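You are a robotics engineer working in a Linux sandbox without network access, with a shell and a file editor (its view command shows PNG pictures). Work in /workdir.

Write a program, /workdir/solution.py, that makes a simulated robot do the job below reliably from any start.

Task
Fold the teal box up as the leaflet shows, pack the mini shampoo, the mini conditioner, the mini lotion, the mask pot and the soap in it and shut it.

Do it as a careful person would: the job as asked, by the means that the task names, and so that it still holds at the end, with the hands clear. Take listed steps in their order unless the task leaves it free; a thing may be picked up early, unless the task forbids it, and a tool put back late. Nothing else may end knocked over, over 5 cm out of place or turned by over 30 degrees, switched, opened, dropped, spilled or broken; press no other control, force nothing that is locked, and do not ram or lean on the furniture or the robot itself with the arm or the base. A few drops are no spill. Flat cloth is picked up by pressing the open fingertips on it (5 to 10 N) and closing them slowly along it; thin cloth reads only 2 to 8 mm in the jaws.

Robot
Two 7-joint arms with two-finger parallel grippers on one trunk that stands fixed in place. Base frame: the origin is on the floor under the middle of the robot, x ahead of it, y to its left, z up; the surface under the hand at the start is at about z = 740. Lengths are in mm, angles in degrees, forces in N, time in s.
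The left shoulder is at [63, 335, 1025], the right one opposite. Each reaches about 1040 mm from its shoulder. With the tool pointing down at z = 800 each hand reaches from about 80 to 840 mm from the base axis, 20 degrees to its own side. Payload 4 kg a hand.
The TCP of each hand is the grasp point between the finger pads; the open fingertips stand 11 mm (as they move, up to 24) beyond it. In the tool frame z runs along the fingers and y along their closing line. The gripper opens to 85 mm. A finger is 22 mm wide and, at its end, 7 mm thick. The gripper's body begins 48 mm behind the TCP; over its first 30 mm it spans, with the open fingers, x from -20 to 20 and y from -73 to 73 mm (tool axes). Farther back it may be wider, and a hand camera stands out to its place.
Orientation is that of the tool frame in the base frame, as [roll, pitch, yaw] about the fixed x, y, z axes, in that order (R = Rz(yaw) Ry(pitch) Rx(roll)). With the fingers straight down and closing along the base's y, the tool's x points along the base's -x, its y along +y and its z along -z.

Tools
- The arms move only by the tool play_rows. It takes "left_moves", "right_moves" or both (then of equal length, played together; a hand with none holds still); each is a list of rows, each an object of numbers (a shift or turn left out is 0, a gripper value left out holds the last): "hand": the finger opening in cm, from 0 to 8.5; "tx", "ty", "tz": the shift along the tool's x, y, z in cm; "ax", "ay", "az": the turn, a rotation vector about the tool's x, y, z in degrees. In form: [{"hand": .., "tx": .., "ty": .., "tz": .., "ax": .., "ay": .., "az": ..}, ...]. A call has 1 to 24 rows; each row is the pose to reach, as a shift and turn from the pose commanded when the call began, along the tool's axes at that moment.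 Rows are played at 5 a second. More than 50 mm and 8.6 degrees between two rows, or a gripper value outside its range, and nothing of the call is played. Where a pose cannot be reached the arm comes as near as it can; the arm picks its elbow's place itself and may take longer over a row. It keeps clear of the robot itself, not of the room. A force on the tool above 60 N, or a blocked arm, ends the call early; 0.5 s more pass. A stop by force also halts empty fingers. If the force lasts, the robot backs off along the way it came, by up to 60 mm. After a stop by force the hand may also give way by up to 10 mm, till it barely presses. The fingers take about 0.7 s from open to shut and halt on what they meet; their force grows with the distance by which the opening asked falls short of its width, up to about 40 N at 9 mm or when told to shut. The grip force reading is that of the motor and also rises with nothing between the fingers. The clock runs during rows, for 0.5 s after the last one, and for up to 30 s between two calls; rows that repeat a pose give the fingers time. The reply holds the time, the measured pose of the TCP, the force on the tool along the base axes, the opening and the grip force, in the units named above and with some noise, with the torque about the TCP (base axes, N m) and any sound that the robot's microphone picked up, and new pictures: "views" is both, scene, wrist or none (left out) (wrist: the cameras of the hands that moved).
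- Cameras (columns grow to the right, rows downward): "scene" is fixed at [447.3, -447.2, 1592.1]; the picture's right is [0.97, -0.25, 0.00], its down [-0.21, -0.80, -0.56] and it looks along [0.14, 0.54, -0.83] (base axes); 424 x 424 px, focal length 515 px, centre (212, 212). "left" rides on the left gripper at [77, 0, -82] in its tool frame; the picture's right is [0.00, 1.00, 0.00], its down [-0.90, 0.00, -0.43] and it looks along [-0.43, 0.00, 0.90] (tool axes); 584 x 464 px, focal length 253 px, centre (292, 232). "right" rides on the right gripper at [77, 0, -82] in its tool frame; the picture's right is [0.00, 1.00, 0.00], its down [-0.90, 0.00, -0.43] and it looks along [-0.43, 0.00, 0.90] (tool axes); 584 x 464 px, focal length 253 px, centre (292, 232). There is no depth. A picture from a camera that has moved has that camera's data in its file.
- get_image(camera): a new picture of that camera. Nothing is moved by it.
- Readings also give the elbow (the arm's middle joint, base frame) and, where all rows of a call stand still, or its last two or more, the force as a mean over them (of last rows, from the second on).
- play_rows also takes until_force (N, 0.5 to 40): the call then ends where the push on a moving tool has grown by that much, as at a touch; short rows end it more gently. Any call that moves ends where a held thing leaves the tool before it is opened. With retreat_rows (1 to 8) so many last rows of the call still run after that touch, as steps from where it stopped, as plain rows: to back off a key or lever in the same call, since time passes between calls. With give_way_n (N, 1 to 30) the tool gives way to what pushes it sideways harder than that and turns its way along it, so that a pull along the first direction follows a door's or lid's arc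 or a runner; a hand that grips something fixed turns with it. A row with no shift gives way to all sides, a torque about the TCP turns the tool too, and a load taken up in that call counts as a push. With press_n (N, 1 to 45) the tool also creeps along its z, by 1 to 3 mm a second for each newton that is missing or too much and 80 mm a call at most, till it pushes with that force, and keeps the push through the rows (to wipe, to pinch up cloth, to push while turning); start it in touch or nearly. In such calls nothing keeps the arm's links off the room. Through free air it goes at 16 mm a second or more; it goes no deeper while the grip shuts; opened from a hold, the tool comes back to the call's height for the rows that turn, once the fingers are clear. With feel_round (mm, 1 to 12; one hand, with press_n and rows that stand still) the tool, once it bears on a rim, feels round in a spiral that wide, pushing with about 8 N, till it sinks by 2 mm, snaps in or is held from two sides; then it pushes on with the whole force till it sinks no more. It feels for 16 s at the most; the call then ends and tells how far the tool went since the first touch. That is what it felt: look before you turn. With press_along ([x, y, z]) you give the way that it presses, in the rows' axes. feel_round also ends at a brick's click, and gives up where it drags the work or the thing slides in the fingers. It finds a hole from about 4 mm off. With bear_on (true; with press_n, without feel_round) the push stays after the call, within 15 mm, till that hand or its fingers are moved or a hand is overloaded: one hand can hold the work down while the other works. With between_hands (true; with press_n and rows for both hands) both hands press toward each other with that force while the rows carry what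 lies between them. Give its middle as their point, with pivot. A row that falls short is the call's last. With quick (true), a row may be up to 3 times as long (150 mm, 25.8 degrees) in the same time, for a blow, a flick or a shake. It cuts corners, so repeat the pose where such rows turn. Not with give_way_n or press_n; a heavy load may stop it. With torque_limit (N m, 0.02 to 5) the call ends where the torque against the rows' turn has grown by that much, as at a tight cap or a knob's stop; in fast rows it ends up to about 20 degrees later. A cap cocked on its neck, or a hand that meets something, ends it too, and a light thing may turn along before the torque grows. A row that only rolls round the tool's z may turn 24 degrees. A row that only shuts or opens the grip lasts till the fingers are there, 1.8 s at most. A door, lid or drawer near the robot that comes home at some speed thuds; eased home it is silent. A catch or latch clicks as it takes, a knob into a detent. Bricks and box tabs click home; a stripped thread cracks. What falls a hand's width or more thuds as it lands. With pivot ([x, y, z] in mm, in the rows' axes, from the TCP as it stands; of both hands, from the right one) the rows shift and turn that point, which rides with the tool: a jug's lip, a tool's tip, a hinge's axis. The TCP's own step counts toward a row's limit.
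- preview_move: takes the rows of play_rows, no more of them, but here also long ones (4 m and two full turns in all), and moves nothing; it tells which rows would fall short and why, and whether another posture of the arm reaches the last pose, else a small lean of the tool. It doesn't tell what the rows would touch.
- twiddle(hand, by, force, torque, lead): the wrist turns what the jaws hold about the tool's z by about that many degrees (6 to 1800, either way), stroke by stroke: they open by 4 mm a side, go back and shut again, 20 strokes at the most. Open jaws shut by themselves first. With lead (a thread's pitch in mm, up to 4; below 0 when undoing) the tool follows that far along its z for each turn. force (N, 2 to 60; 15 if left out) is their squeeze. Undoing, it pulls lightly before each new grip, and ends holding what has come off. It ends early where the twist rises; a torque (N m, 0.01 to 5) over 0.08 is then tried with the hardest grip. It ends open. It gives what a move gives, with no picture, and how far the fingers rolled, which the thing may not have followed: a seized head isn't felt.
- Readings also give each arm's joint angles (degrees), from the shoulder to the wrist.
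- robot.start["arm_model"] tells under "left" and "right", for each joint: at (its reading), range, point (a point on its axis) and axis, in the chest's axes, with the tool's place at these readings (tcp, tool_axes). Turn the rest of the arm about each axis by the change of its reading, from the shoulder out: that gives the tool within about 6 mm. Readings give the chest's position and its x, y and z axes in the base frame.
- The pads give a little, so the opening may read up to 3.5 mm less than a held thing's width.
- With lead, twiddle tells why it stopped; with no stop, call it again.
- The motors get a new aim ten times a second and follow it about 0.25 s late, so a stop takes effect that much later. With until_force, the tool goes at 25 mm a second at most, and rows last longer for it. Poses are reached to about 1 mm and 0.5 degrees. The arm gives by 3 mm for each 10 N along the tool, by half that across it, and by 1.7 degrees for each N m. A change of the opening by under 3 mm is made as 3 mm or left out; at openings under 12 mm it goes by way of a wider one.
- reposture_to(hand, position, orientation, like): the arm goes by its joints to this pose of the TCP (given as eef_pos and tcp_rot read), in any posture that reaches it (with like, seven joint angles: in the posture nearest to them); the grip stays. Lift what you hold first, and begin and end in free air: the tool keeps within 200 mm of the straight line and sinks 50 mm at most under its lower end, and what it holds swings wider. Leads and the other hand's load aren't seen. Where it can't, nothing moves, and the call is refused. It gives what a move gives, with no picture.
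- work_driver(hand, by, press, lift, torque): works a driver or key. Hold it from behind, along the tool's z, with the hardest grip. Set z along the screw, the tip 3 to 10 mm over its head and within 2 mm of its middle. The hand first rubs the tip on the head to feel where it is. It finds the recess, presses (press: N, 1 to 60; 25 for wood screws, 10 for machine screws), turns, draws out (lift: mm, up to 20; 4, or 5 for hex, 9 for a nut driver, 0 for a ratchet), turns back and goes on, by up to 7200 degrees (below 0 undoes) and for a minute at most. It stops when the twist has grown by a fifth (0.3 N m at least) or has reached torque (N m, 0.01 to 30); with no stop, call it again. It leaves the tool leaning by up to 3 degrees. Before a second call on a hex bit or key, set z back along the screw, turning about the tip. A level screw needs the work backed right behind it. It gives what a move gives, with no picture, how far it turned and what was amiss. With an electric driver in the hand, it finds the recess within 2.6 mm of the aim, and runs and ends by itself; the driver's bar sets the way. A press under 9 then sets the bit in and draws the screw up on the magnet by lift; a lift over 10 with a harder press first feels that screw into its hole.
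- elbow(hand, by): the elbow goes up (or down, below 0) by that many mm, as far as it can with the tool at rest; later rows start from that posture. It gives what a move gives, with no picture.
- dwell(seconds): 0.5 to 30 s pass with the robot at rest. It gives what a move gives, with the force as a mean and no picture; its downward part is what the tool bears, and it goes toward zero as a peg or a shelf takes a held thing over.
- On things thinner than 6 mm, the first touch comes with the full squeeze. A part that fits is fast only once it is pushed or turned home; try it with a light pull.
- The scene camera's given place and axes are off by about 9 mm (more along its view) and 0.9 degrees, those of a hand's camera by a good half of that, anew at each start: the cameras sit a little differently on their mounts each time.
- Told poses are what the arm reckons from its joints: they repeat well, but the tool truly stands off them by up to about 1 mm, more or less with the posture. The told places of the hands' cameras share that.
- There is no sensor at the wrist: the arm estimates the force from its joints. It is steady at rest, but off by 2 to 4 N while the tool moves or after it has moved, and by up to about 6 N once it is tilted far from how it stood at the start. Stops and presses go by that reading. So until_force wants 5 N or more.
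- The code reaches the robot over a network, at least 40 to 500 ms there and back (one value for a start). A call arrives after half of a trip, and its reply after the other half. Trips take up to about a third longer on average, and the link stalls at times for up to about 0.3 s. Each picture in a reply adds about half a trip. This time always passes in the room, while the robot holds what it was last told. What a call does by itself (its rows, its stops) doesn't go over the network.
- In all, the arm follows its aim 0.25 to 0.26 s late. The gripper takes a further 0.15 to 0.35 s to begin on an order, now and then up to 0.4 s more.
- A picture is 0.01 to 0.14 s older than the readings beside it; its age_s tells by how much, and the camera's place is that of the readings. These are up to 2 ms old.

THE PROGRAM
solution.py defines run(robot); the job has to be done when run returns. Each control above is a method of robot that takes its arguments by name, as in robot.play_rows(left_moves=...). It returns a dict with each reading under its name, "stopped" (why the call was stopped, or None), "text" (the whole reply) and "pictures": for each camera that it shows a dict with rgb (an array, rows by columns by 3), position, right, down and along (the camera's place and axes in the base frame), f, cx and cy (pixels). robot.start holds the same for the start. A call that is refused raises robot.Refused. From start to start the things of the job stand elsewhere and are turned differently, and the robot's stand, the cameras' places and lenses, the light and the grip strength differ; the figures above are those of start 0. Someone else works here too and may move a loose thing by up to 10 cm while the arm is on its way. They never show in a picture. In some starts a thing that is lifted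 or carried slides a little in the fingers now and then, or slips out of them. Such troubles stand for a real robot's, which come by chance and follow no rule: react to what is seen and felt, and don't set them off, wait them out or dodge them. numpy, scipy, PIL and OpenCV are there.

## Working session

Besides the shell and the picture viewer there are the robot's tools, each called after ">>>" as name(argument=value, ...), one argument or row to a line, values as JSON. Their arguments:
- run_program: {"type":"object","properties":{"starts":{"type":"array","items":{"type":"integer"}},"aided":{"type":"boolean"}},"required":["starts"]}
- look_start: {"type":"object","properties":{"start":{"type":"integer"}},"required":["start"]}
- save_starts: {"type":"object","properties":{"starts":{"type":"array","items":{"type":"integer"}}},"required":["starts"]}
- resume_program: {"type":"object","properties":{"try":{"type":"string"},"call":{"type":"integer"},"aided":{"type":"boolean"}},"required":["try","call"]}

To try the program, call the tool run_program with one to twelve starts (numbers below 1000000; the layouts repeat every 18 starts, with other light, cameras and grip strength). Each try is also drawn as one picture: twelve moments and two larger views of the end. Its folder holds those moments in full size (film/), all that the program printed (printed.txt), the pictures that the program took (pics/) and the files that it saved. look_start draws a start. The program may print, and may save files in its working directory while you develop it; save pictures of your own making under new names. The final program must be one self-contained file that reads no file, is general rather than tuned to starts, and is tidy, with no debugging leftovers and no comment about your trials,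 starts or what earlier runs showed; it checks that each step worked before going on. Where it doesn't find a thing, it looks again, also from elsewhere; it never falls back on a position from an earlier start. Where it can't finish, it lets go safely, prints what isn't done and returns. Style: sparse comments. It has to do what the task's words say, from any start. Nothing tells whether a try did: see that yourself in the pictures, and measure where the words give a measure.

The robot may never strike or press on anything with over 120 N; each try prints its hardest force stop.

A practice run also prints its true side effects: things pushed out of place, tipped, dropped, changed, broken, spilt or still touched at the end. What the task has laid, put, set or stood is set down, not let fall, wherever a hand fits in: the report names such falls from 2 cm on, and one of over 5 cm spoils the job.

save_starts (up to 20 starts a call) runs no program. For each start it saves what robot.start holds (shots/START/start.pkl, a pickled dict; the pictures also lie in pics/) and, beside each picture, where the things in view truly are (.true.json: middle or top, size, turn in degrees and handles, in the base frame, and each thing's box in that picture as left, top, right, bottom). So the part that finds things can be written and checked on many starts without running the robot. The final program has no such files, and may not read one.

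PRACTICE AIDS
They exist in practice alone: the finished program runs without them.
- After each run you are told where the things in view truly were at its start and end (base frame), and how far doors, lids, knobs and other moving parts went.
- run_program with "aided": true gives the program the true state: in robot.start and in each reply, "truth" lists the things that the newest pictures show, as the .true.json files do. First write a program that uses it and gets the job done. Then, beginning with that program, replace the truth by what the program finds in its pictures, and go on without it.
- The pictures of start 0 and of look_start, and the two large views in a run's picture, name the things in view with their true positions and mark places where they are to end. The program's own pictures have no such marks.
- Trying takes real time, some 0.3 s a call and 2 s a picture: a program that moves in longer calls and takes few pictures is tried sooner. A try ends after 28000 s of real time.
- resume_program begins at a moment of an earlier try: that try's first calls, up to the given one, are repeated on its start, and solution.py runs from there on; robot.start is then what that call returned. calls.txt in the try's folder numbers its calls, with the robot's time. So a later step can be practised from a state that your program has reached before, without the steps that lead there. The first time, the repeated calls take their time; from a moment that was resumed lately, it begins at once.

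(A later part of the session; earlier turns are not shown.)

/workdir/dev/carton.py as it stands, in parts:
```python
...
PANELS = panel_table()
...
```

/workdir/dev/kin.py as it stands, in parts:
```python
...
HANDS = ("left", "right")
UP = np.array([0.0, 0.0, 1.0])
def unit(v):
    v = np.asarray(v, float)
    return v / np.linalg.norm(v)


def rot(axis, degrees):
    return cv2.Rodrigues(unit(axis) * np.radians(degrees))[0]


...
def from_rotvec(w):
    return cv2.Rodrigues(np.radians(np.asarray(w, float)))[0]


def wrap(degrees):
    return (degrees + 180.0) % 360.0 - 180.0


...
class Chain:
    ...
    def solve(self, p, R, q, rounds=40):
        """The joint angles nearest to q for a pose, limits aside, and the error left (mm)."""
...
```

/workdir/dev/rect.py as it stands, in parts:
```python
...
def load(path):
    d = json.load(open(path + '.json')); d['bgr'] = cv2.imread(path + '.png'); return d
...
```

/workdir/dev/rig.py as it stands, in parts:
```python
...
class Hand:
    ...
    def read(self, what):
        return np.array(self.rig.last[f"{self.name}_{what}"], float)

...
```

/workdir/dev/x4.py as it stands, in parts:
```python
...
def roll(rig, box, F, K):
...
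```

```bash
cd /workdir/runs; cat 048_start0/log.txt 048_start14/log.txt; python3 - <<'E'
import pickle, numpy as np, cv2
S=pickle.load(open('048_start3/shots.pkl','rb'))
a=S[8][2]['rgb'];b=S[9][2]['rgb']
cv2.imwrite('/workdir/pics/v.png',np.hstack([cv2.resize(i[:330],None,fx=1.5,fy=1.5,interpolation=cv2.INTER_CUBIC) for i in (a,b)])[...,::-1])
E
```

```text
right [-11.2  17.9 -33.3  80.1   9.8  85.2 132. ] 4.7
left [-11.   17.7 -33.   80.3   9.7  84.8 131.6] 19.9
[array([29.3, 15.1, 23.5, 81.6, -6.3, 84.7, 67.6]), array([36. , 15.5, 32.6, 82.2, -8.5, 84.6, 69.5])] 22.5
[array([ 60.8,  27.2,  78.3,  82.9, -26.7,  91.1,  -1. ]), array([ 61.3,  27.7,  79.6,  82.9, -27.4,  91.4,  -0.6])] 25.2
[array([ 62.2,  40.6,  99.5,  82.9, -41.2, 101.7, -59.4]), array([ 62.5,  41.3, 100.8,  83.2, -41.7, 102. , -59.1])] 27.7
[array([ 60.7,  42.5,  82.6, 102.4, -43.9,  76.1, -57.2]), array([ 62. ,  50.9,  93.3, 102.5, -51.4,  84.4, -50.2])] 29.9
[array([ 40.5,  24. ,  39.6, 101.7, -17.5,  60.5,  79. ]), array([ 48.4,  27.4,  52.7, 102. , -24.6,  62.8,  85.8])] 35.7
right [-11.4  17.7 -33.2  80.2   9.6  84.9 132. ] 3.1
left [-10.6  17.6 -32.4  80.4   9.5  84.8 132.2] 5.7
[array([36. , 15.7, 32.8, 81.9, -8.7, 85. , 69.7]), array([29.9, 15.2, 24.2, 81.7, -6.2, 84.6, 67.3])] 8.8
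[array([ 61.1,  27.4,  79. ,  82.8, -27.1,  91.4,  -1.1]), array([ 60.8,  27. ,  77.6,  82.7, -26.2,  90.9,  -1.7])] 12.2
[array([ 62.2,  41.4, 100.9,  83. , -42. , 102.5, -59.1]), array([ 62.4,  40.8,  99.8,  82.8, -41. , 101.7, -59.5])] 15.3
[array([ 56.4,  33.4,  68.2, 102.3, -33.9,  67.9, -67.9]), array([ 62. ,  50.3,  92.3, 102.4, -50.5,  83.7, -50.8])] 19.2
[array([ 30.4,  22.1,  25.1, 101.3, -10.9,  59. ,  71.8]), array([ 48. ,  27. ,  51.4, 101.8, -23.3,  62.6,  84.5])] 25.6
```

View /workdir/pics/v.png

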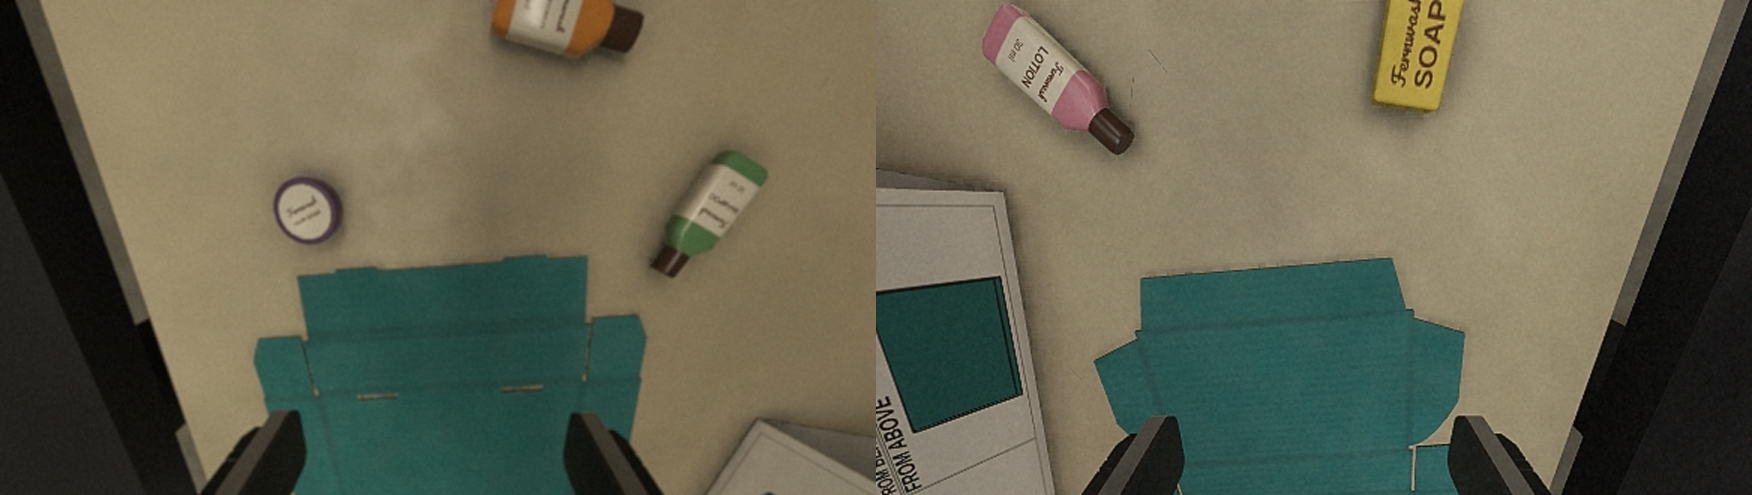

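```bash
cd /workdir/dev; cat > t2.py <<'E'
import pickle, glob, sys
exec(open('kin.py').read()); exec(open('carton.py').read())
from scipy.optimize import least_squares
np.set_printoptions(precision=2, suppress=True, linewidth=200)
class V:
    def __init__(s, cam, pic):
        s.cam=cam; s.rgb=np.asarray(pic['rgb'],np.float32); s.p=np.array(pic['position']); s.A=np.array([pic['right'],pic['down'],pic['along']]); s.f=pic['f']; s.c=np.array([pic['cx'],pic['cy']])
        r,g,b=cv2.split(cv2.GaussianBlur(s.rgb,(0,0),0.7)); s.teal=((g+b)/2-r); s.sum=r+g+b
    def project(s,P,m):
        q=((P-s.p)@s.A.T-m[3:6])@from_rotvec(m[:3]); u=q[...,:2]/q[...,2:]
        u=u*(1+m[7]*(u**2).sum(-1,keepdims=True))
        return u*s.f*(1+m[6])+s.c-0.5
def samp(im,uv): return cv2.remap(im,uv[...,0].astype(np.float32),uv[...,1].astype(np.float32),cv2.INTER_LINEAR,borderMode=cv2.BORDER_CONSTANT,borderValue=np.nan)
def outline_points():
    im=np.zeros((1200,800),np.uint8)
    for n,(_,_,_,o) in PANELS.items(): cv2.fillPoly(im,[np.int32(np.round((np.array(o)+[200,220])*2))],1)
    P=[];N=[]
    for n,(_,_,_,o) in PANELS.items():
        o=np.array(o,float)
        for a,b in zip(o,np.roll(o,-1,0)):
            L=np.linalg.norm(b-a); d=(b-a)/L; nn=np.array([d[1],-d[0]])
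            for t in np.arange(4,L-3.9,5):
                p=a+d*t; q=np.int32(np.round((p+nn*5+[200,220])*2))
                if not im[q[1],q[0]]: P.append(p);N.append(nn)
    return np.array(P),np.array(N)
OP,ON=outline_points()
def world(x,P,z=743.):
    return np.c_[P@rot(UP,x[2])[:2,:2].T+x[:2],np.full(len(P),z)]
def run(d,free=()):
    S=pickle.load(open(d+'/shots.pkl','rb'))
    views=[V(s[1],s[2]) for s in S if s[1]!='scene']
    T=[t for s in S for t in (s[3] or []) if t['name']=='teal box'][0]
    x=np.zeros(19); x[:3]=T['centre'][0],T['centre'][1],T['yaw']; x0=x.copy()
    M=lambda x,v: x[3:11] if v.cam=='left' else x[11:19]
    sig=np.r_[1e3,1e3,1e3,np.tile([.5,.5,.5,4,4,5,.01 if 'f' in free else 1e-6,.05 if 'k' in free else 1e-6],2)]
    for w in (14,6,3,3):
        C=[]
        for v in views:
            uv=v.project(world(x,OP),M(x,v)); tg=v.project(world(x,OP+ON[:,::-1]*[-1,1]),M(x,v))-uv
            n=tg[:,::-1]*[1,-1]; n/=np.linalg.norm(n,axis=1,keepdims=True)
            n*=np.sign(((v.project(world(x,OP+ON),M(x,v))-uv)*n).sum(1))[:,None]
            k=np.arange(-w-2,w+2.1,.5); g=uv[:,None]+n[:,None]*k[:,None]
            t=samp(v.teal,g); s=samp(v.sum,g)
            D=t[:,:-8]-t[:,8:]; ok=~np.isnan(D).any(1); D=np.nan_to_num(D)
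            i=D.argmax(1); r=np.arange(len(i))
            ok&=(t[r,i]/s[r,i]>.1)&(t[r,i+8]<0)&(s[r,i+8]>s[r,i])
            seg=t[r[:,None],i[:,None]+np.arange(9)]; fr=(seg-seg[:,-1:])/(seg[:,:1]-seg[:,-1:]+1e-6)
            off=k[i]+(np.clip(fr,0,1).sum(1)-.5)*.5
            C.append((v,ok,(uv+n*off[:,None])[ok],n[ok]))
        def res(x): return np.r_[np.concatenate([((v.project(world(x,OP[ok]),M(x,v))-u)*n).sum(1) for v,ok,u,n in C]),(x-x0)/sig]
        x=least_squares(res,x,loss='soft_l1',f_scale=.5,x_scale=np.minimum(sig,1)).x
    r=res(x)[:-19]
    print(d[-11:],len(r),'med %.2f'%np.median(abs(r)),x[:3]-x0[:3],x[3:9],x[9:11]*100,x[11:17],x[17:19]*100)
    return views,x,M
if __name__=='__main__':
    acc=0;cnt=0
    X,Y=np.meshgrid(np.arange(-180,180,.5),np.arange(-200,330,.5)); G=np.c_[X.ravel(),Y.ravel()]
    for d in sorted(glob.glob('../runs/048*')):
        run(d,'fk')
        views,x,M=run(d)
        for v in views[6:]:
            for sg in (1,-1):
                uv=v.project(world(x,G*[sg,1]),M(x,v)).reshape(*X.shape,2)
                im=samp(v.rgb,uv); ok=~np.isnan(im[...,0])&(uv[...,1]<270)&(np.nan_to_num(im).max(2)>50)
                w=ok/np.linalg.norm(world(x,G*[sg,1])-v.p,axis=1).reshape(X.shape)**3
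                acc=acc+np.nan_to_num(im)*w[...,None]; cnt=cnt+w
    im=acc/cnt[...,None]; np.save('/workdir/pics/blank.npy',im)
E
python3 t2.py
```

```text
/048_start0 2246 med 0.39 [-0.4   0.7   0.03] [-0.1  -0.13  0.12  0.61  1.29 -5.88] [0.23 0.56] [ 0.09  0.02  0.33 -4.36  2.96  0.22] [ 0.15 -0.15]
/048_start0 2248 med 0.42 [-0.29  0.49  0.03] [-0.19 -0.17  0.13  0.87  0.7  -3.87] [0. 0.] [ 0.12 -0.02  0.36 -4.07  3.13  0.51] [ 0. -0.]
048_start11 1888 med 0.32 [ 0.79  0.62 -0.4 ] [ 0.25  0.25  0.43  1.09 -2.76 -5.23] [0.17 0.36] [-0.05 -0.33  0.11  2.55  0.83 -6.02] [0.13 0.06]
048_start11 1889 med 0.34 [ 0.79  0.42 -0.42] [ 0.18  0.24  0.45  1.13 -3.26 -3.8 ] [0. 0.] [-0.06 -0.33  0.13  2.55  0.64 -5.05] [0. 0.]
048_start12 2046 med 0.20 [0.78 2.21 0.22] [  0.01   0.5    0.02   1.66  -1.82 -12.67] [0.49 0.33] [-0.27 -0.56  0.26 -0.24  0.33  1.83] [-0.47 -0.09]
048_start12 2045 med 0.33 [0.82 2.17 0.2 ] [ 0.02  0.46  0.02  2.02 -1.89 -9.61] [0. 0.] [-0.29 -0.57  0.27 -0.15  0.26 -0.35] [-0. -0.]
048_start14 2172 med 0.41 [0.78 0.28 0.27] [-0.06 -0.44  0.28 -3.59 -5.89  6.97] [-0.34  0.  ] [ 0.61 -0.28 -0.39  1.2   1.22  3.14] [-0.6  -0.06]
048_start14 2174 med 0.41 [0.8  0.32 0.27] [-0.08 -0.44  0.27 -3.55 -6.    5.63] [-0.  0.] [ 0.55 -0.28 -0.39  1.21  0.94  0.62] [-0. -0.]
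048_start16 2401 med 0.40 [ 0.93 -1.08  0.08] [ -0.28   0.03  -0.37   1.85   2.64 -10.84] [-0.11  0.24] [ 0.23 -0.01 -0.52 -4.09 -2.66  4.29] [-0.08  0.17]
048_start16 2401 med 0.41 [ 0.92 -1.13  0.08] [ -0.32   0.04  -0.36   1.78   2.32 -10.77] [-0.  0.] [ 0.22  0.02 -0.52 -4.28 -2.73  4.49] [-0.  0.]
048_start17 2174 med 0.35 [-1.95  0.79  0.15] [-0.24 -0.06 -0.19  0.24  2.9  -6.37] [-0.04  0.39] [-0.17 -0.25 -0.47  1.24  1.68  1.1 ] [-0.37 -0.05]
048_start17 2176 med 0.36 [-1.97  0.81  0.16] [-0.3  -0.05 -0.18  0.2   2.44 -5.42] [0. 0.] [-0.19 -0.24 -0.48  1.2   1.62 -0.46] [-0. -0.]
/048_start3 2386 med 0.38 [-0.33  0.35  0.48] [-0.16 -0.42 -0.41  1.92  2.56 -5.44] [-0.75  0.15] [-0.4  -0.08  0.15 -1.37  0.26 -2.19] [-0.04 -0.38]
/048_start3 2383 med 0.40 [-0.31  0.35  0.48] [-0.3  -0.41 -0.4   1.83  1.49 -8.03] [-0.  0.] [-0.37 -0.16  0.15 -0.83  0.5  -3.2 ] [-0. -0.]
```

```bash
cd /workdir/dev; cat > t3.py <<'E'
exec(open('kin.py').read()); exec(open('carton.py').read())
im=np.nan_to_num(np.load('/workdir/pics/blank.npy'))
s=2.5
def crop(y0,y1):
    x0=40
    c=im[int((y0+200)*2):int((y1+200)*2),int((x0+180)*2):]
    c=cv2.resize(np.clip(c*1.5,0,255).astype(np.uint8),None,fx=s,fy=s,interpolation=cv2.INTER_CUBIC)
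    P=lambda p:np.int32(np.round((((np.array(p,float)-[x0,y0])*2+.5)*s-.5)*16))
    for n,(_,_,_,o) in PANELS.items(): cv2.polylines(c,[P(o)],True,(255,0,0),1,cv2.LINE_AA,4)
    for y in range(int(y0//20*20+20),y1,20): cv2.putText(c,str(y),(0,int((y-y0)*2*s)+4),0,.45,(255,255,0))
    for x in range(60,180,20): cv2.putText(c,'|'+str(x),(int((x-x0)*2*s)-2,12),0,.45,(255,255,0))
    return c
cv2.imwrite('/workdir/pics/v.png',np.hstack([crop(-195,-55),crop(55,195),crop(188,328)])[...,::-1])
E
python3 t3.py
```

```text
(no output)
```

View /workdir/pics/v.png

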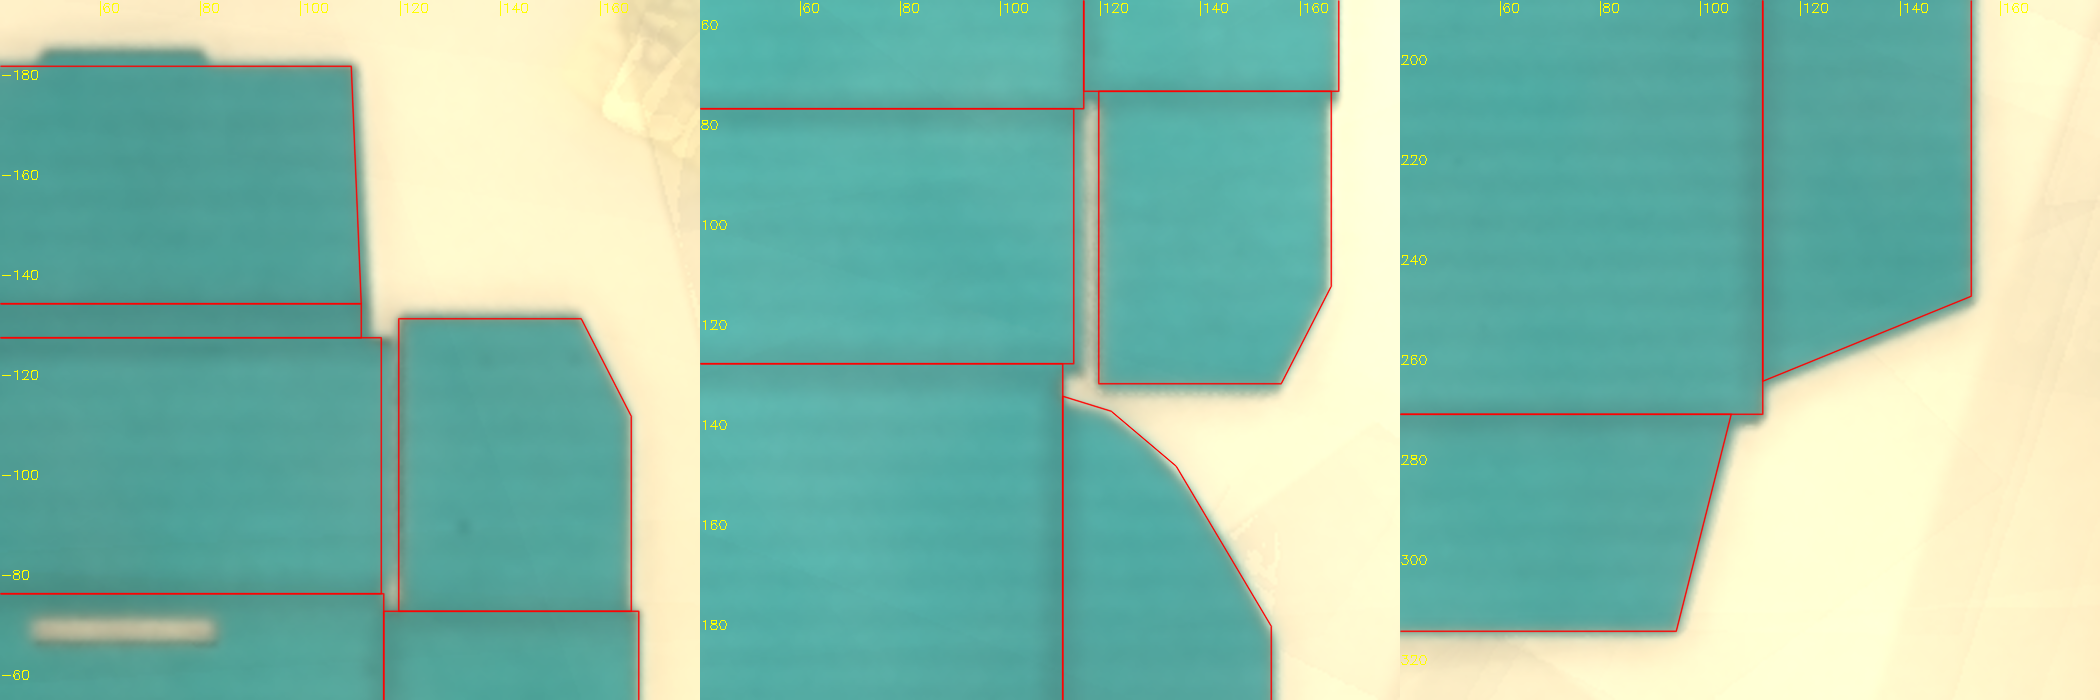

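```bash
cd /workdir/dev; cat > t4.py <<'E'
exec(open('t2.py').read().split("if __name__")[0])
import scipy.sparse as sp
from scipy.sparse.linalg import lsqr
E_=[((10,-182.5),(46,-182.5)),((51,-185.5),(78,-185.5)),((83,-182.5),(110,-182.5)),((110.5,-182.5),(113.5,-136)),((119.5,-131.5),(156,-131.5)),((156,-131.5),(166,-112)),((166,-112),(166,-75)),((167.5,-73),(167.5,73)),((166,75),(166,112)),((166,112),(156,132.5)),((156,132.5),(124,132.5)),((124,139),(135,149)),((135,149),(154,181)),((154,181),(154,248)),((154,248),(113,265)),((107,273),(95,314)),((95,314),(0,314))]
P=[];N=[];I=[];Tt=[]
for j,(a,b) in enumerate(E_):
    a,b=np.array(a,float),np.array(b,float);L=np.linalg.norm(b-a);d=(b-a)/L
    for t in np.arange(3,L-2.9,3):
        for s in (1,-1): P.append((a+d*t)*[s,1]);N.append(np.array([d[1],-d[0]])*[s,1]);I.append(j);Tt.append(t/L)
OP0,ON,I,Tt=map(np.array,(P,N,I,Tt)); o=np.zeros((len(E_),2))
D=[]
for d in sorted(glob.glob('../runs/048*')):
    S=pickle.load(open(d+'/shots.pkl','rb')); T=[t for s in S for t in (s[3] or []) if t['name']=='teal box'][0]
    x=np.zeros(19); x[:3]=T['centre'][0],T['centre'][1],T['yaw']; D.append([[V(s[1],s[2]) for s in S if s[1]!='scene'],x,x.copy()])
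M=lambda x,v: x[3:11] if v.cam=='left' else x[11:19]
sig=np.r_[.7,.7,.3,np.tile([.4,.4,.4,3,3,6,.005,.005],2)]
for w in (14,6,3,3,3):
    OP=OP0+ON*(o[I,0]*(1-Tt)+o[I,1]*Tt)[:,None]
    n_=len(D)*19+o.size; H=np.zeros((n_,n_)); g_=np.zeros(n_); allr=[]
    for di,(views,x,x0) in enumerate(D):
        for v in views:
            uv=v.project(world(x,OP),M(x,v)); tg=v.project(world(x,OP+ON[:,::-1]*[-1,1]),M(x,v))-uv
            n=tg[:,::-1]*[1,-1]; n/=np.linalg.norm(n,axis=1,keepdims=True)
            sc=((v.project(world(x,OP+ON),M(x,v))-uv)*n).sum(1); n*=np.sign(sc)[:,None]; sc=abs(sc)
            k=np.arange(-w-2,w+2.1,.5); g=uv[:,None]+n[:,None]*k[:,None]
            t=samp(v.teal,g); s=samp(v.sum,g)
            Dd=t[:,:-8]-t[:,8:]; ok=~np.isnan(Dd).any(1); Dd=np.nan_to_num(Dd)
            i=Dd.argmax(1); r=np.arange(len(i))
            ok&=(t[r,i]/s[r,i]>.1)&(t[r,i+8]<0)&(s[r,i+8]>s[r,i])
            seg=t[r[:,None],i[:,None]+np.arange(9)]; fr=(seg-seg[:,-1:])/(seg[:,:1]-seg[:,-1:]+1e-6)
            off=(k[i]+(np.clip(fr,0,1).sum(1)-.5)*.5)[ok]
            J=np.zeros((ok.sum(),n_))
            for c in range(19):
                y=x.copy(); y[c]+=1e-3; J[:,di*19+c]=((v.project(world(y,OP[ok]),M(y,v))-uv[ok])*n[ok]).sum(1)/1e-3
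            rr=np.arange(ok.sum()); J[rr,len(D)*19+I[ok]*2]=sc[ok]*(1-Tt[ok]); J[rr,len(D)*19+I[ok]*2+1]=sc[ok]*Tt[ok]
            W=.1/(1+(off/(w/4))**2); H+=J.T@(J*W[:,None]); g_+=J.T@(W*off); allr+=list(off)
        sl=slice(di*19,di*19+19); H[sl,sl]+=np.diag(1/sig**2); g_[sl]+=(x0-x)/sig**2
    H[-o.size:,-o.size:]+=np.eye(o.size)*(1e3 if w>6 else .1)
    st=np.linalg.solve(H,g_); o+=st[-o.size:].reshape(o.shape)
    for di,d in enumerate(D): d[1]+=st[di*19:di*19+19]
    print(np.median(np.abs(allr)))
for (a,b),oo in zip(E_,o):
    a,b=np.array(a,float),np.array(b,float);d=unit(b-a);n=np.array([d[1],-d[0]]); print(a+n*oo[0],b+n*oo[1],oo)
for _,x,x0 in D: print(x[:3]-x0[:3],x[3:9],x[9:11]*100,x[11:17],x[17:19]*100)
E
python3 t4.py
```

```text
1.9611802101135254
0.18961024284362793
0.07297515869140625
0.07242941856384277
0.07212281227111816
[  10.   -183.24] [  46.   -183.28] [0.74 0.78]
[  51.   -186.18] [  78.   -186.21] [0.68 0.71]
[  83.   -183.24] [ 110.   -183.23] [0.74 0.73]
[ 110.45 -182.5 ] [ 113.11 -135.97] [-0.05 -0.39]
[ 119.5  -132.94] [ 156.   -132.96] [1.44 1.46]
[ 156.12 -131.56] [ 165.76 -111.88] [ 0.13 -0.26]
[ 165.17 -112.  ] [165.1 -75. ] [-0.83 -0.9 ]
[167.02 -73.  ] [166.96  73.  ] [-0.48 -0.54]
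[165.06  75.  ] [165.09 112.  ] [-0.94 -0.91]
[165.13 111.58] [154.91 131.97] [-0.96 -1.22]
[156.   131.36] [124.   131.39] [-1.14 -1.11]
[124.28 138.69] [135.52 148.43] [0.42 0.77]
[135.84 148.5 ] [154.64 180.62] [0.98 0.74]
[154.5 181. ] [154.39 248.  ] [0.5  0.39]
[153.75 247.41] [112.55 263.91] [-0.64 -1.18]
[106.31 272.8 ] [ 94.81 313.94] [-0.72 -0.2 ]
[ 95.   313.16] [  0.   313.32] [-0.84 -0.68]
[-0.23 -0.4   0.08] [-0.21 -0.1   0.09  0.39  0.4  -4.22] [-0.07  0.21] [ 0.01 -0.04  0.36 -4.09  2.17  1.97] [ 0.   -0.36]
[-0.    0.76 -0.44] [ 0.17  0.24  0.55  1.08 -3.3  -3.28] [-0.11 -0.04] [-0.06 -0.37  0.18  2.88  0.77 -6.04] [0.13 0.09]
[-0.07  1.16  0.23] [-0.04  0.47  0.04  1.89 -2.56 -8.44] [-0.1  -0.13] [-0.24 -0.47  0.12 -0.66  0.62  0.86] [-0.28 -0.09]
[ 0.74 -0.48  0.29] [-0.03 -0.43  0.19 -3.61 -5.56  4.38] [0.03 0.2 ] [ 0.56 -0.27 -0.32  1.12  0.95  1.66] [-0.22 -0.05]
[ 0.55 -0.35  0.04] [-0.35 -0.01 -0.3   2.08  2.17 -9.73] [-0.33 -0.02] [ 0.13 -0.04 -0.52 -3.71 -3.43  6.1 ] [-0.15 -0.06]
[-1.47 -0.17  0.12] [-0.31  0.01 -0.24 -0.22  2.22 -3.97] [-0.23 -0.01] [-0.22 -0.28 -0.36  1.33  1.47  0.39] [-0.25 -0.07]
[-0.2  -0.55  0.45] [-0.3  -0.37 -0.39  1.4   1.42 -5.27] [-0.54 -0.12] [-0.36 -0.19  0.14 -0.47  0.59 -2.67] [-0.08 -0.06]
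```

```bash
cd /workdir/runs; ls 043_start8/pics/*.png 026_start8/pics/*.png 039_start8/pics/*.png | xargs -n1 basename | tr '\n' ' '; python3 - <<'E'
import cv2, glob, numpy as np
fs=[f for f in sorted(glob.glob('043_start8/pics/*.png')) if 'scene' not in f]
print(len(fs))
E
```

```text
216_left.png 217_right.png 218_scene.png 236_left.png 133_left.png 134_right.png 135_scene.png 163_left.png 164_right.png 187_left.png 188_right.png 189_scene.png 298_right.png 300_left.png 301_right.png 302_scene.png 328_scene.png 336_left.png 337_right.png 338_scene.png 360_left.png 361_right.png 362_scene.png 376_left.png 377_scene.png 387_left.png 388_right.png 389_scene.png 10
```

```bash
cd /workdir/runs; python3 - <<'E'
import cv2, glob, numpy as np
fs=['026_start8/pics/163_left.png','039_start8/pics/187_left.png','026_start8/pics/187_left.png','043_start8/pics/300_left.png','043_start8/pics/301_right.png','043_start8/pics/376_left.png','043_start8/pics/336_left.png','043_start8/pics/217_right.png']
import os
print([os.path.exists(f) for f in fs])
for d in ('026','039','043'): print(d,[os.path.basename(f) for f in sorted(glob.glob(d+'_start8/pics/*.png')) if 'scene' not in f])
ims=[cv2.imread(f)[:340] for f in fs if os.path.exists(f)][:6]
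while len(ims)<6: ims.append(ims[0]*0)
cv2.imwrite('/workdir/pics/v.png',np.vstack([np.hstack(ims[:3]),np.hstack(ims[3:])]))
E
```

```text
[False, True, False, True, True, True, True, False]
026 ['216_left.png', '217_right.png', '236_left.png']
039 ['133_left.png', '134_right.png', '163_left.png', '164_right.png', '187_left.png', '188_right.png']
043 ['298_right.png', '300_left.png', '301_right.png', '336_left.png', '337_right.png', '360_left.png', '361_right.png', '376_left.png', '387_left.png', '388_right.png']
```

View /workdir/pics/v.png

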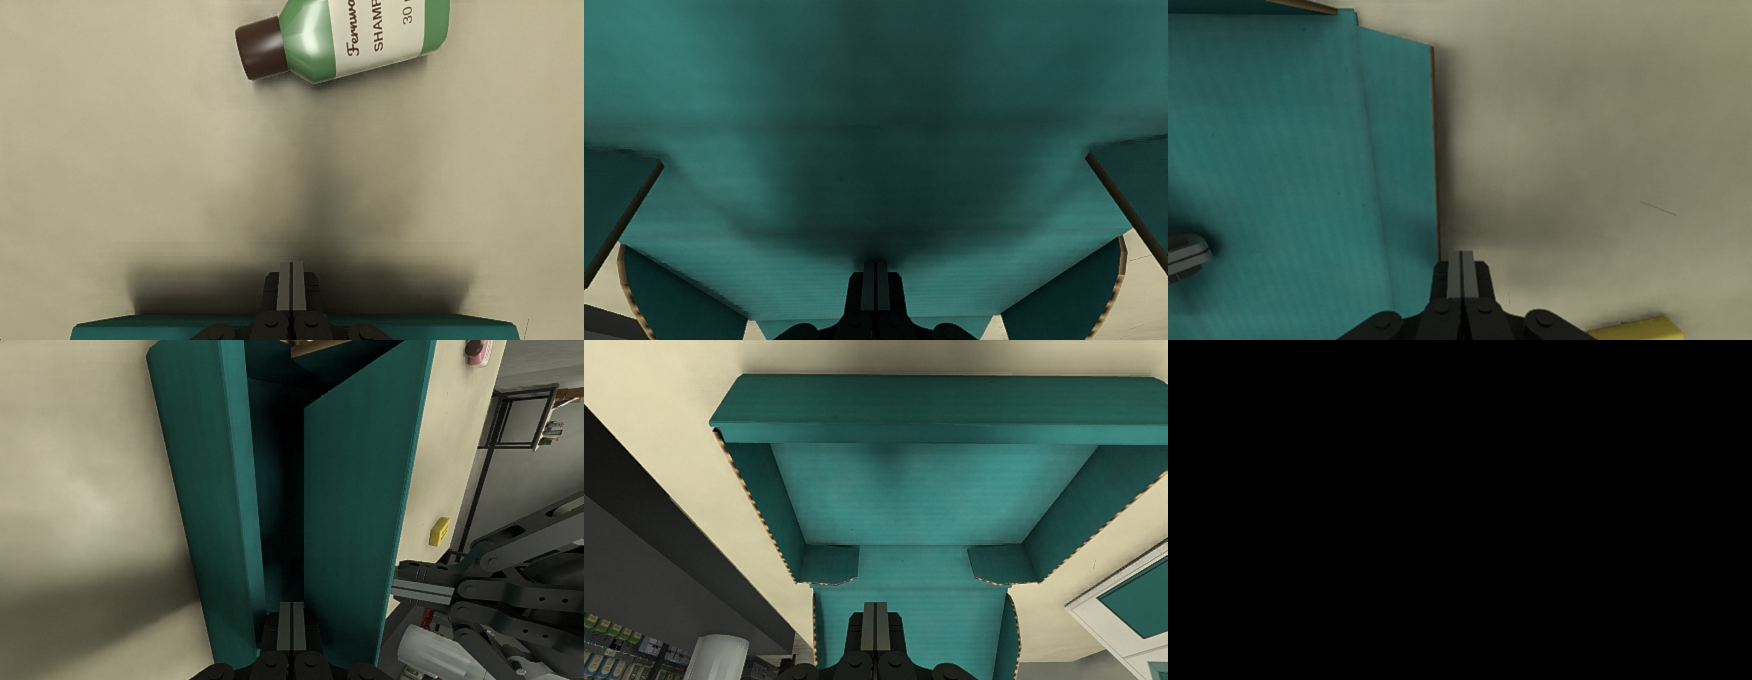

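```bash
cd /workdir/dev; mkdir -p old; cp *.py old/; cat > carton.py <<'E'


def mirrored(half):
    return half + [(-x, y) for x, y in reversed(half)]


def panel_table():
    """name: (parent, a point of its crease, the way it reaches out, outline), all in the flat blank."""
    inner = [(48, -182.5), (48.5, -185.4), (80.5, -185.4), (81, -182.5), (110.4, -182.5), (113.1, -134.5)]
    panels = {
        "base": (None, (0, 0), (0, 1), mirrored([(116.5, -76.5), (116.5, 76.5)])),
        "front wall": ("base", (0, -76.5), (0, -1), mirrored([(116.5, -127.7), (116.5, -76.5)])),
        "wall top": ("front wall", (0, -127.7), (0, -1), mirrored([(113.1, -134.5), (113.1, -127.7)])),
        "inner wall": ("wall top", (0, -134.5), (0, -1), mirrored(inner)),
        "back wall": ("base", (0, 76.5), (0, 1), mirrored([(116.5, 76.5), (116.5, 127.5)])),
        "lid": ("back wall", (0, 127.5), (0, 1), mirrored([(112.3, 127.5), (112.3, 270.6)])),
        "lid flap": ("lid", (0, 270.6), (0, 1), mirrored([(107.1, 270.6), (94.8, 314.1)])),
    }
    ear = [(119.5, 73), (165.1, 73), (165.1, 112.4), (155.1, 132.2), (119.5, 132.2)]
    wing = [(112.3, 134.8), (124.3, 139.5), (135.6, 149.3), (154.5, 181.3), (154.5, 248), (112.3, 264.8)]
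    for side, s in (("right", 1), ("left", -1)):
        flip = lambda points: [(s * x, y) for x, y in points][::s]
        panels[f"{side} side"] = ("base", (s * 116.5, 0), (s, 0), flip([(116.5, -73), (167, -73), (167, 73), (116.5, 73)]))
        panels[f"{side} back ear"] = (f"{side} side", (s * 142.5, 73), (0, 1), flip(ear))
        panels[f"{side} front ear"] = (f"{side} side", (s * 142.5, -73), (0, -1), flip([(x, -y) for x, y in ear[::-1]]))
        panels[f"{side} lid wing"] = ("lid", (s * 112.3, 203), (s, 0), flip(wing))
    return panels


def outline_pieces():
    """The panels' outlines in short pieces: their panel, ends, outward normal, and whether they are cut edges."""
    outlines = [np.array(panel[3], np.float32) for panel in PANELS.values()]
    pieces = []
    for index, outline in enumerate(outlines):
        for a, b in zip(outline, np.roll(outline, -1, 0)):
            normal = unit([b[1] - a[1], a[0] - b[0]])
            ends = np.linspace(a, b, int(np.linalg.norm(b - a) // 9) + 2)
            for p, q in zip(ends, ends[1:]):
                beyond = tuple(map(float, (p + q) / 2 + normal))
                cut = all(cv2.pointPolygonTest(other, beyond, False) < 0 for other in outlines)
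                pieces.append((index, [[*p, 0], [*q, 0]], [*normal, 0], cut))
    return [np.array(column) for column in zip(*pieces)]


PANELS = panel_table()
PIECE_PANEL, PIECE_ENDS, PIECE_NORMAL, PIECE_CUT = outline_pieces()
PANEL_BOUNDS = np.array([[np.min(panel[3], 0), np.max(panel[3], 0)] for panel in PANELS.values()])
SLOTS = [[(s * 46.5, -71.3), (s * 82.5, -71.3), (s * 82.5, -66.8), (s * 46.5, -66.8)] for s in (1, -1)]
FACE = UP * 1.5


class Carton(dict):
    """The box: where it lies (x, y, yaw, on a table at z) and how far each crease is folded, by name."""

    def but(self, changes):
        return Carton({**self, **changes})

    def way(self, x, y, z=0.0):
        return rot(UP, self["yaw"]) @ np.array([x, y, z], float)

    def at(self, x, y, z=0.0):
        return np.array([self["x"], self["y"], self["z"]]) + self.way(x, y, z)

    def local(self, p):
        return (np.asarray(p) - self.at(0, 0)) @ rot(UP, self["yaw"])

    def placings(self):
        """For each panel, the turn and shift that take it from the flat blank (mid-card at z = 0) to the room."""
        placed = {"base": (rot(UP, self["yaw"]), self.at(0, 0) + FACE)}
        for name, (parent, crease, out, _) in list(PANELS.items())[1:]:
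            R, t = placed[parent]
            turn, crease = rot([out[1], -out[0], 0], self[name]), np.array([*crease, 0.0])
            placed[name] = R @ turn, t + R @ (crease - turn @ crease)
        return placed

    def stacked(self):
        return [np.array(column) for column in zip(*self.placings().values())]

    def points(self, flat, panel):
        R, t = self.stacked()
        return np.einsum("nij,nj->ni", R[panel], flat) + t[panel]

    def in_sight(self, points, eye):
        """Which of the points no panel hides from the eye."""
        R, t = self.stacked()
        p = np.einsum("kji,nkj->nki", R, points[:, None] - t)
        e = np.einsum("kji,kj->ki", R, eye - t)
        share = p[..., 2] / (p[..., 2] - e[:, 2] + 1e-9)
        hit = (p + (e - p) * share[..., None])[..., :2]
        within = ((hit > PANEL_BOUNDS[:, 0] + 1) & (hit < PANEL_BOUNDS[:, 1] - 1)).all(-1)
        return ~(within & (share > 0) & (share < 1) & (np.abs(p[..., 2]) > 1.6)).any(1)


def flat_blank(x, y, yaw, z):
    return Carton(dict.fromkeys(list(PANELS)[1:], 0.0), x=x, y=y, yaw=yaw, z=z)
E
cat > see.py <<'E'


TABLE_TINT = np.array([1.08, 1.02, 0.80], np.float32)


def sample(image, pixels):
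    u, v = np.moveaxis(np.asarray(pixels, np.float32), -1, 0)
    return cv2.remap(image, u, v, cv2.INTER_LINEAR, borderMode=cv2.BORDER_CONSTANT, borderValue=(np.nan,) * 4)


def disc(size):
    return cv2.getStructuringElement(cv2.MORPH_ELLIPSE, (size, size))


def table_colour(pictures):
    """The commonest bright, warm colour in the pictures."""
    rgb = np.concatenate([np.asarray(p["rgb"], np.float32)[:280:4, ::4].reshape(-1, 3) for p in pictures])
    rgb = rgb[rgb[:, 0] > np.percentile(rgb[:, 0], 65)]
    return np.median(rgb, 0)


class Camera:
    """A hand camera: how it really sits on its mount (turn, shift), and the gains that undo its colour cast."""

    def __init__(self, pictures):
        self.mount = np.zeros(6)
        self.gain = TABLE_TINT / table_colour(pictures)


class View:
    """One picture, sorted into teal, not teal and unknown (the robot and other grey things)."""

    def __init__(self, picture, camera):
        self.camera = camera
        self.told = np.array(picture["position"], float), np.array([picture[k] for k in ("right", "down", "along")], float)
        self.f, self.centre = picture["f"], np.array([picture["cx"], picture["cy"]]) - 0.5
        self.rgb = cv2.GaussianBlur(np.asarray(picture["rgb"], np.float32), (0, 0), 0.7) * camera.gain
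        r, g, b = cv2.split(self.rgb)
        total = r + g + b + 0.08
        self.teal = np.clip(((g + b) / 2 - r) / total / 0.2 + 0.2, 0, 1)
        self.warm = (r - b) / total > 0.045
        grey = (self.teal < 0.65) & ~(self.warm & (total > 0.8))
        unknown = cv2.dilate(cv2.morphologyEx(grey.astype(np.uint8), cv2.MORPH_OPEN, disc(9)), disc(5)) > 0
        self.teal[unknown] = np.nan

    def pose(self, mount=None):
        mount = self.camera.mount if mount is None else mount
        position, axes = self.told
        return position + mount[3:] @ axes, from_rotvec(mount[:3]).T @ axes

    def ahead(self, points, mount=None):
        eye, axes = self.pose(mount)
        return (points - eye) @ axes.T

    def pixels(self, ahead):
        return ahead[..., :2] / np.maximum(ahead[..., 2:], 1.0) * self.f + self.centre

    def project(self, points, mount=None):
        return self.pixels(self.ahead(points, mount))

    def on_level(self, pixels, z):
        eye, axes = self.pose()
        rays = np.c_[(pixels - self.centre) / self.f, np.ones(len(pixels))] @ axes
        return eye + rays * (z - eye[2]) / np.minimum(rays[:, 2:], -1e-3)

    def fill(self, canvas, ahead, value):
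        if ahead[:, 2].min() < 20:
            kept = []
            for a, b in zip(ahead, np.roll(ahead, -1, 0)):
                kept += [a] * int(a[2] >= 20)
                if (a[2] < 20) != (b[2] < 20):
                    kept.append(a + (b - a) * (20 - a[2]) / (b[2] - a[2]))
            if len(kept) < 3:
                return
            ahead = np.array(kept)
        cv2.fillPoly(canvas, [np.int32((self.pixels(ahead) * 2 + 0.5) * 8)], value, cv2.LINE_8, 3)

    def render(self, box):
        """Where this picture would show teal."""
        height, width = self.teal.shape
        canvas = np.zeros((2 * height, 2 * width), np.uint8)
        eye, axes = self.pose()
        R, t = box.stacked()
        for k, panel in enumerate(PANELS.values()):
            face = FACE * np.sign((eye - t[k]) @ R[k][:, 2])
            self.fill(canvas, ((np.c_[panel[3], np.zeros(len(panel[3]))] + face) @ R[k].T + t[k] - eye) @ axes.T, 255)
        for slot in SLOTS:
            corners = np.c_[slot, np.full(4, 1.5)] @ R[0].T + t[0]
            if box.in_sight(corners, eye).all():
                self.fill(canvas, (corners - eye) @ axes.T, 0)
        panel = PIECE_PANEL[PIECE_CUT]
        strips = np.concatenate([PIECE_ENDS[PIECE_CUT] + FACE, PIECE_ENDS[PIECE_CUT][:, ::-1] - FACE], 1)
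        strips = np.einsum("nij,nkj->nki", R[panel], strips) + t[panel, None]
        middles = strips.mean(1)
        facing = np.einsum("nij,nj,ni->n", R[panel], PIECE_NORMAL[PIECE_CUT], eye - middles) > 0
        for strip in (strips[facing & box.in_sight(middles, eye)] - eye) @ axes.T:
            self.fill(canvas, strip, 0)
        return cv2.resize(canvas, (width, height), interpolation=cv2.INTER_AREA).astype(np.float32) / 255

    def mismatch(self, box):
        return np.nansum((cv2.blur(self.render(box), (3, 3)) - self.teal) ** 2)

    def edges(self, box, reach):
        """Model edge points in sight, their normals in the picture, and where along these the picture has them."""
        eye = self.pose()[0]
        R, t = box.stacked()
        face = np.sign(np.einsum("kj,kj->k", eye - t, R[:, :, 2]))[PIECE_PANEL, None] * FACE
        flat = PIECE_ENDS.mean(1) + face
        points = box.points(flat, PIECE_PANEL)
        pixels = self.project(points)
        tangent = self.project(box.points(PIECE_ENDS[:, 0] + face, PIECE_PANEL)) - pixels
        normal = tangent[:, ::-1] * [1, -1] / (np.linalg.norm(tangent, axis=1, keepdims=True) + 1e-9)
        line = lambda half: pixels[:, None] + normal[:, None] * np.arange(-half, half + 1)[:, None]
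        model = np.diff(sample(cv2.GaussianBlur(self.render(box), (0, 0), 0.8), line(4)), axis=1)
        seen = np.diff(sample(self.teal, line(reach + 5)), axis=1)
        strength = (model ** 2).sum(1)
        match = np.einsum("nk,nsk->ns", model, np.lib.stride_tricks.sliding_window_view(seen, 8, axis=1))
        expected = (strength > 0.08) & (np.abs(model[:, 2:6]).max(1) > 0.15) & np.isfinite(match[:, reach + 1])
        expected &= (self.ahead(points)[:, 2] > 40) & box.in_sight(points, eye)
        match = np.nan_to_num(match / (strength[:, None] + 1e-6))
        best = (match[:, 1:-1] * (1 - 0.3 * np.abs(np.linspace(-1, 1, 2 * reach + 1)))).argmax(1) + 1
        a, b, c = (match[np.arange(len(best)), best + k] for k in (-1, 0, 1))
        offset = best - reach - 1 + np.clip((c - a) / (2 * np.maximum(2 * b - a - c, 1e-6)), -0.5, 0.5)
        offset[b < 0.35] = np.nan
        return PIECE_PANEL[expected], flat[expected], normal[expected], offset[expected]


def fit(box, views, spreads, cameras=(), reaches=(10, 5, 3, 2)):
    """Fits the named numbers of the box, and the mounts of `cameras`, to the pictures' edges.

    Gives, for each number, how much of its doubt is left, and for each panel the edge points found and expected."""
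    names, count = list(spreads), len(spreads)
    spread = np.r_[list(spreads.values()), np.tile([0.5, 0.5, 0.5, 4, 4, 7], len(cameras))]
    moved = np.r_[np.zeros(count), np.ravel([camera.mount for camera in cameras])]
    for reach in reaches:
        H, g = np.diag(spread ** -2.0), -moved / spread ** 2
        support = np.zeros((len(PANELS), 2))
        for view in views:
            panel, flat, normal, offset = view.edges(box, reach)
            np.add.at(support, panel, np.c_[np.abs(offset) < 1.6, np.ones(len(panel))])
            panel, flat, normal, offset = (a[np.isfinite(offset)] for a in (panel, flat, normal, offset))
            points = box.points(flat, panel)
            pixels = view.project(points)
            J = np.zeros((len(offset), len(spread)))
            for k, name in enumerate(names):
                J[:, k] = ((view.project(box.but({name: box[name] + 0.01}).points(flat, panel)) - pixels) * normal).sum(1) / 0.01
            if view.camera in cameras:
                for k, nudge in enumerate(np.eye(6) * 0.01, count + 6 * cameras.index(view.camera)):
                    J[:, k] = ((view.project(points, view.camera.mount + nudge) - pixels) * normal).sum(1) / 0.01
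            weight = 0.3 / (1 + (offset / (0.4 * reach)) ** 2) ** 1.5
            H += J.T @ (J * weight[:, None])
            g += J.T @ (offset * weight)
        step = np.linalg.solve(H, g)
        moved += step
        for name, change in zip(names, step):
            box[name] += change
        for camera, change in zip(cameras, step[count:].reshape(-1, 6)):
            camera.mount += change
    return dict(zip(names, np.sqrt(np.diag(np.linalg.inv(H))))), dict(zip(PANELS, support))


def scan(box, views, name, low, high, step=4.0):
    """Sets one number of the box to the value that best explains the pictures, staying put on a tie."""
    values = np.arange(low, high + 1e-6, step)
    costs = [sum(view.mismatch(box.but({name: v})) for view in views) + 0.2 * abs(v - box[name]) for v in values]
    box[name] = float(values[int(np.argmin(costs))])


class Plan:
    """A grid over the table, for looking at pictures from above."""

    def __init__(self, low, high, cell):
        self.cell = cell
        self.xy = np.stack(np.meshgrid(*(np.arange(a, b, cell) for a, b in zip(low, high)), indexing="ij"), -1)

    def pixels(self, view, z):
        return view.project(np.dstack([self.xy, np.full(self.xy.shape[:2], z)]))

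    def cells(self, xy):
        return np.int32(np.round((np.asarray(xy)[..., :2] - self.xy[0, 0]) / self.cell))[..., ::-1]

    def shape(self, polygons):
        mask = np.zeros(self.xy.shape[:2], np.uint8)
        for polygon in polygons:
            cv2.fillPoly(mask, [self.cells(polygon)], 1)
        return mask


def footprint(box):
    return [np.c_[panel[3], np.zeros(len(panel[3]))] @ R.T + t for panel, (R, t) in zip(PANELS.values(), box.placings().values())]


def search_box(box, views, yaws):
    """Slides and turns the box's footprint over the teal that the pictures agree on."""
    plan, patch = Plan((-200, -1000), (1300, 1000), 5.0), Plan((-370, -370), (371, 371), 5.0)
    seen = np.array([sample(view.teal, plan.pixels(view, box["z"] + 3)) for view in views])
    teal = ((np.nansum(seen, 0) - 0.5 * np.isfinite(seen).sum(0)) / (np.isfinite(seen).sum(0) + 0.5)).astype(np.float32)
    best = -np.inf
    for yaw in yaws:
        shape = patch.shape(footprint(box.but({"x": 0, "y": 0, "yaw": yaw})))
        score = cv2.matchTemplate(teal, (2.0 * shape - cv2.dilate(shape, disc(13))).astype(np.float32), cv2.TM_CCORR)
        if score.max() > best:
            best = score.max()
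            x, y = plan.xy[np.unravel_index(score.argmax(), score.shape)] + 370
            box.update(x=x, y=y, yaw=float(yaw))
E
cat > t5.py <<'E'
import pickle, glob, time
for f in ('kin','carton','see'): exec(open(f+'.py').read())
np.set_printoptions(precision=2, suppress=True, linewidth=200)
def load(d):
    S=[s for s in pickle.load(open(d+'/shots.pkl','rb')) if s[1]!='scene']
    cams={c:Camera([s[2] for s in S if s[1]==c]) for c in HANDS}
    return S,cams,[View(s[2],cams[s[1]]) for s in S],{t['name']:t for s in S for t in s[3]}
if __name__=='__main__':
  for d in sorted(glob.glob('../runs/048*')):
    t0=time.time()
    S,cams,views,T=load(d); T=T['teal box']
    box=flat_blank(0,0,0,740.); search_box(box,views,np.arange(0,360,3)); t1=time.time()
    e=lambda:np.array([box['x']-T['centre'][0],box['y']-T['centre'][1],wrap(box['yaw']-T['yaw'])])
    e0=e()
    sd,sup=fit(box,views,dict(x=20,y=20,yaw=5),list(cams.values()),(16,10,6,3,2,2))
    print(d[-7:],e0,e(),cams['left'].mount,cams['right'].mount,sum(sup.values()),1/cams['left'].gain*TABLE_TINT,'%.1f %.1f'%(t1-t0,time.time()-t1))
E
python3 t5.py
```

```text
_start0 [-2.  0. -1.] [-0.11  0.43  0.13] [-0.32 -0.1   0.04  0.44  0.21 -5.45] [-0.03 -0.1   0.42 -3.7   2.39 -0.24] [2067. 2132.] [196. 187. 155.] 0.5 0.8
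start11 [-3.  0.  0.] [ 0.28  0.33 -0.45] [ 0.16  0.21  0.61  1.12 -2.9  -4.63] [-0.15 -0.4   0.17  3.31  0.41 -5.86] [1942. 2081.] [174. 164. 137.] 0.5 0.8
start12 [-2.  0.  1.] [0.04 1.82 0.25] [ -0.06   0.51   0.09   1.31  -1.91 -10.44] [-0.25 -0.47  0.05 -0.44  1.25 -1.8 ] [1939. 2052.] [171. 161. 134.] 0.4 0.7
start14 [5. 2. 1.] [1.39 0.45 0.38] [-0.09 -0.39  0.09 -3.85 -5.53  4.01] [ 0.56 -0.3  -0.25  1.16  1.74 -0.89] [1934. 2028.] [169. 155. 127.] 0.4 0.7
start16 [-1.  4.  0.] [ 0.42 -1.12  0.07] [ -0.43  -0.04  -0.24   2.12   2.33 -12.82] [ 0.06 -0.04 -0.56 -3.56 -3.42  4.34] [2248. 2311.] [250. 234. 197.] 0.4 0.8
start17 [-2.  3.  1.] [-1.39  0.57  0.15] [-0.34  0.03 -0.28 -0.45  2.72 -6.07] [-0.27 -0.27 -0.28  1.14  1.75 -2.15] [2088. 2177.] [189. 183. 168.] 0.5 0.8
_start3 [-3. -1.  2.] [-0.23  0.14  0.46] [-0.35 -0.33 -0.45  1.16  1.87 -9.3 ] [-0.38 -0.21  0.16 -0.32  1.15 -4.64] [2192. 2273.] [155. 140. 109.] 0.3 0.7
```

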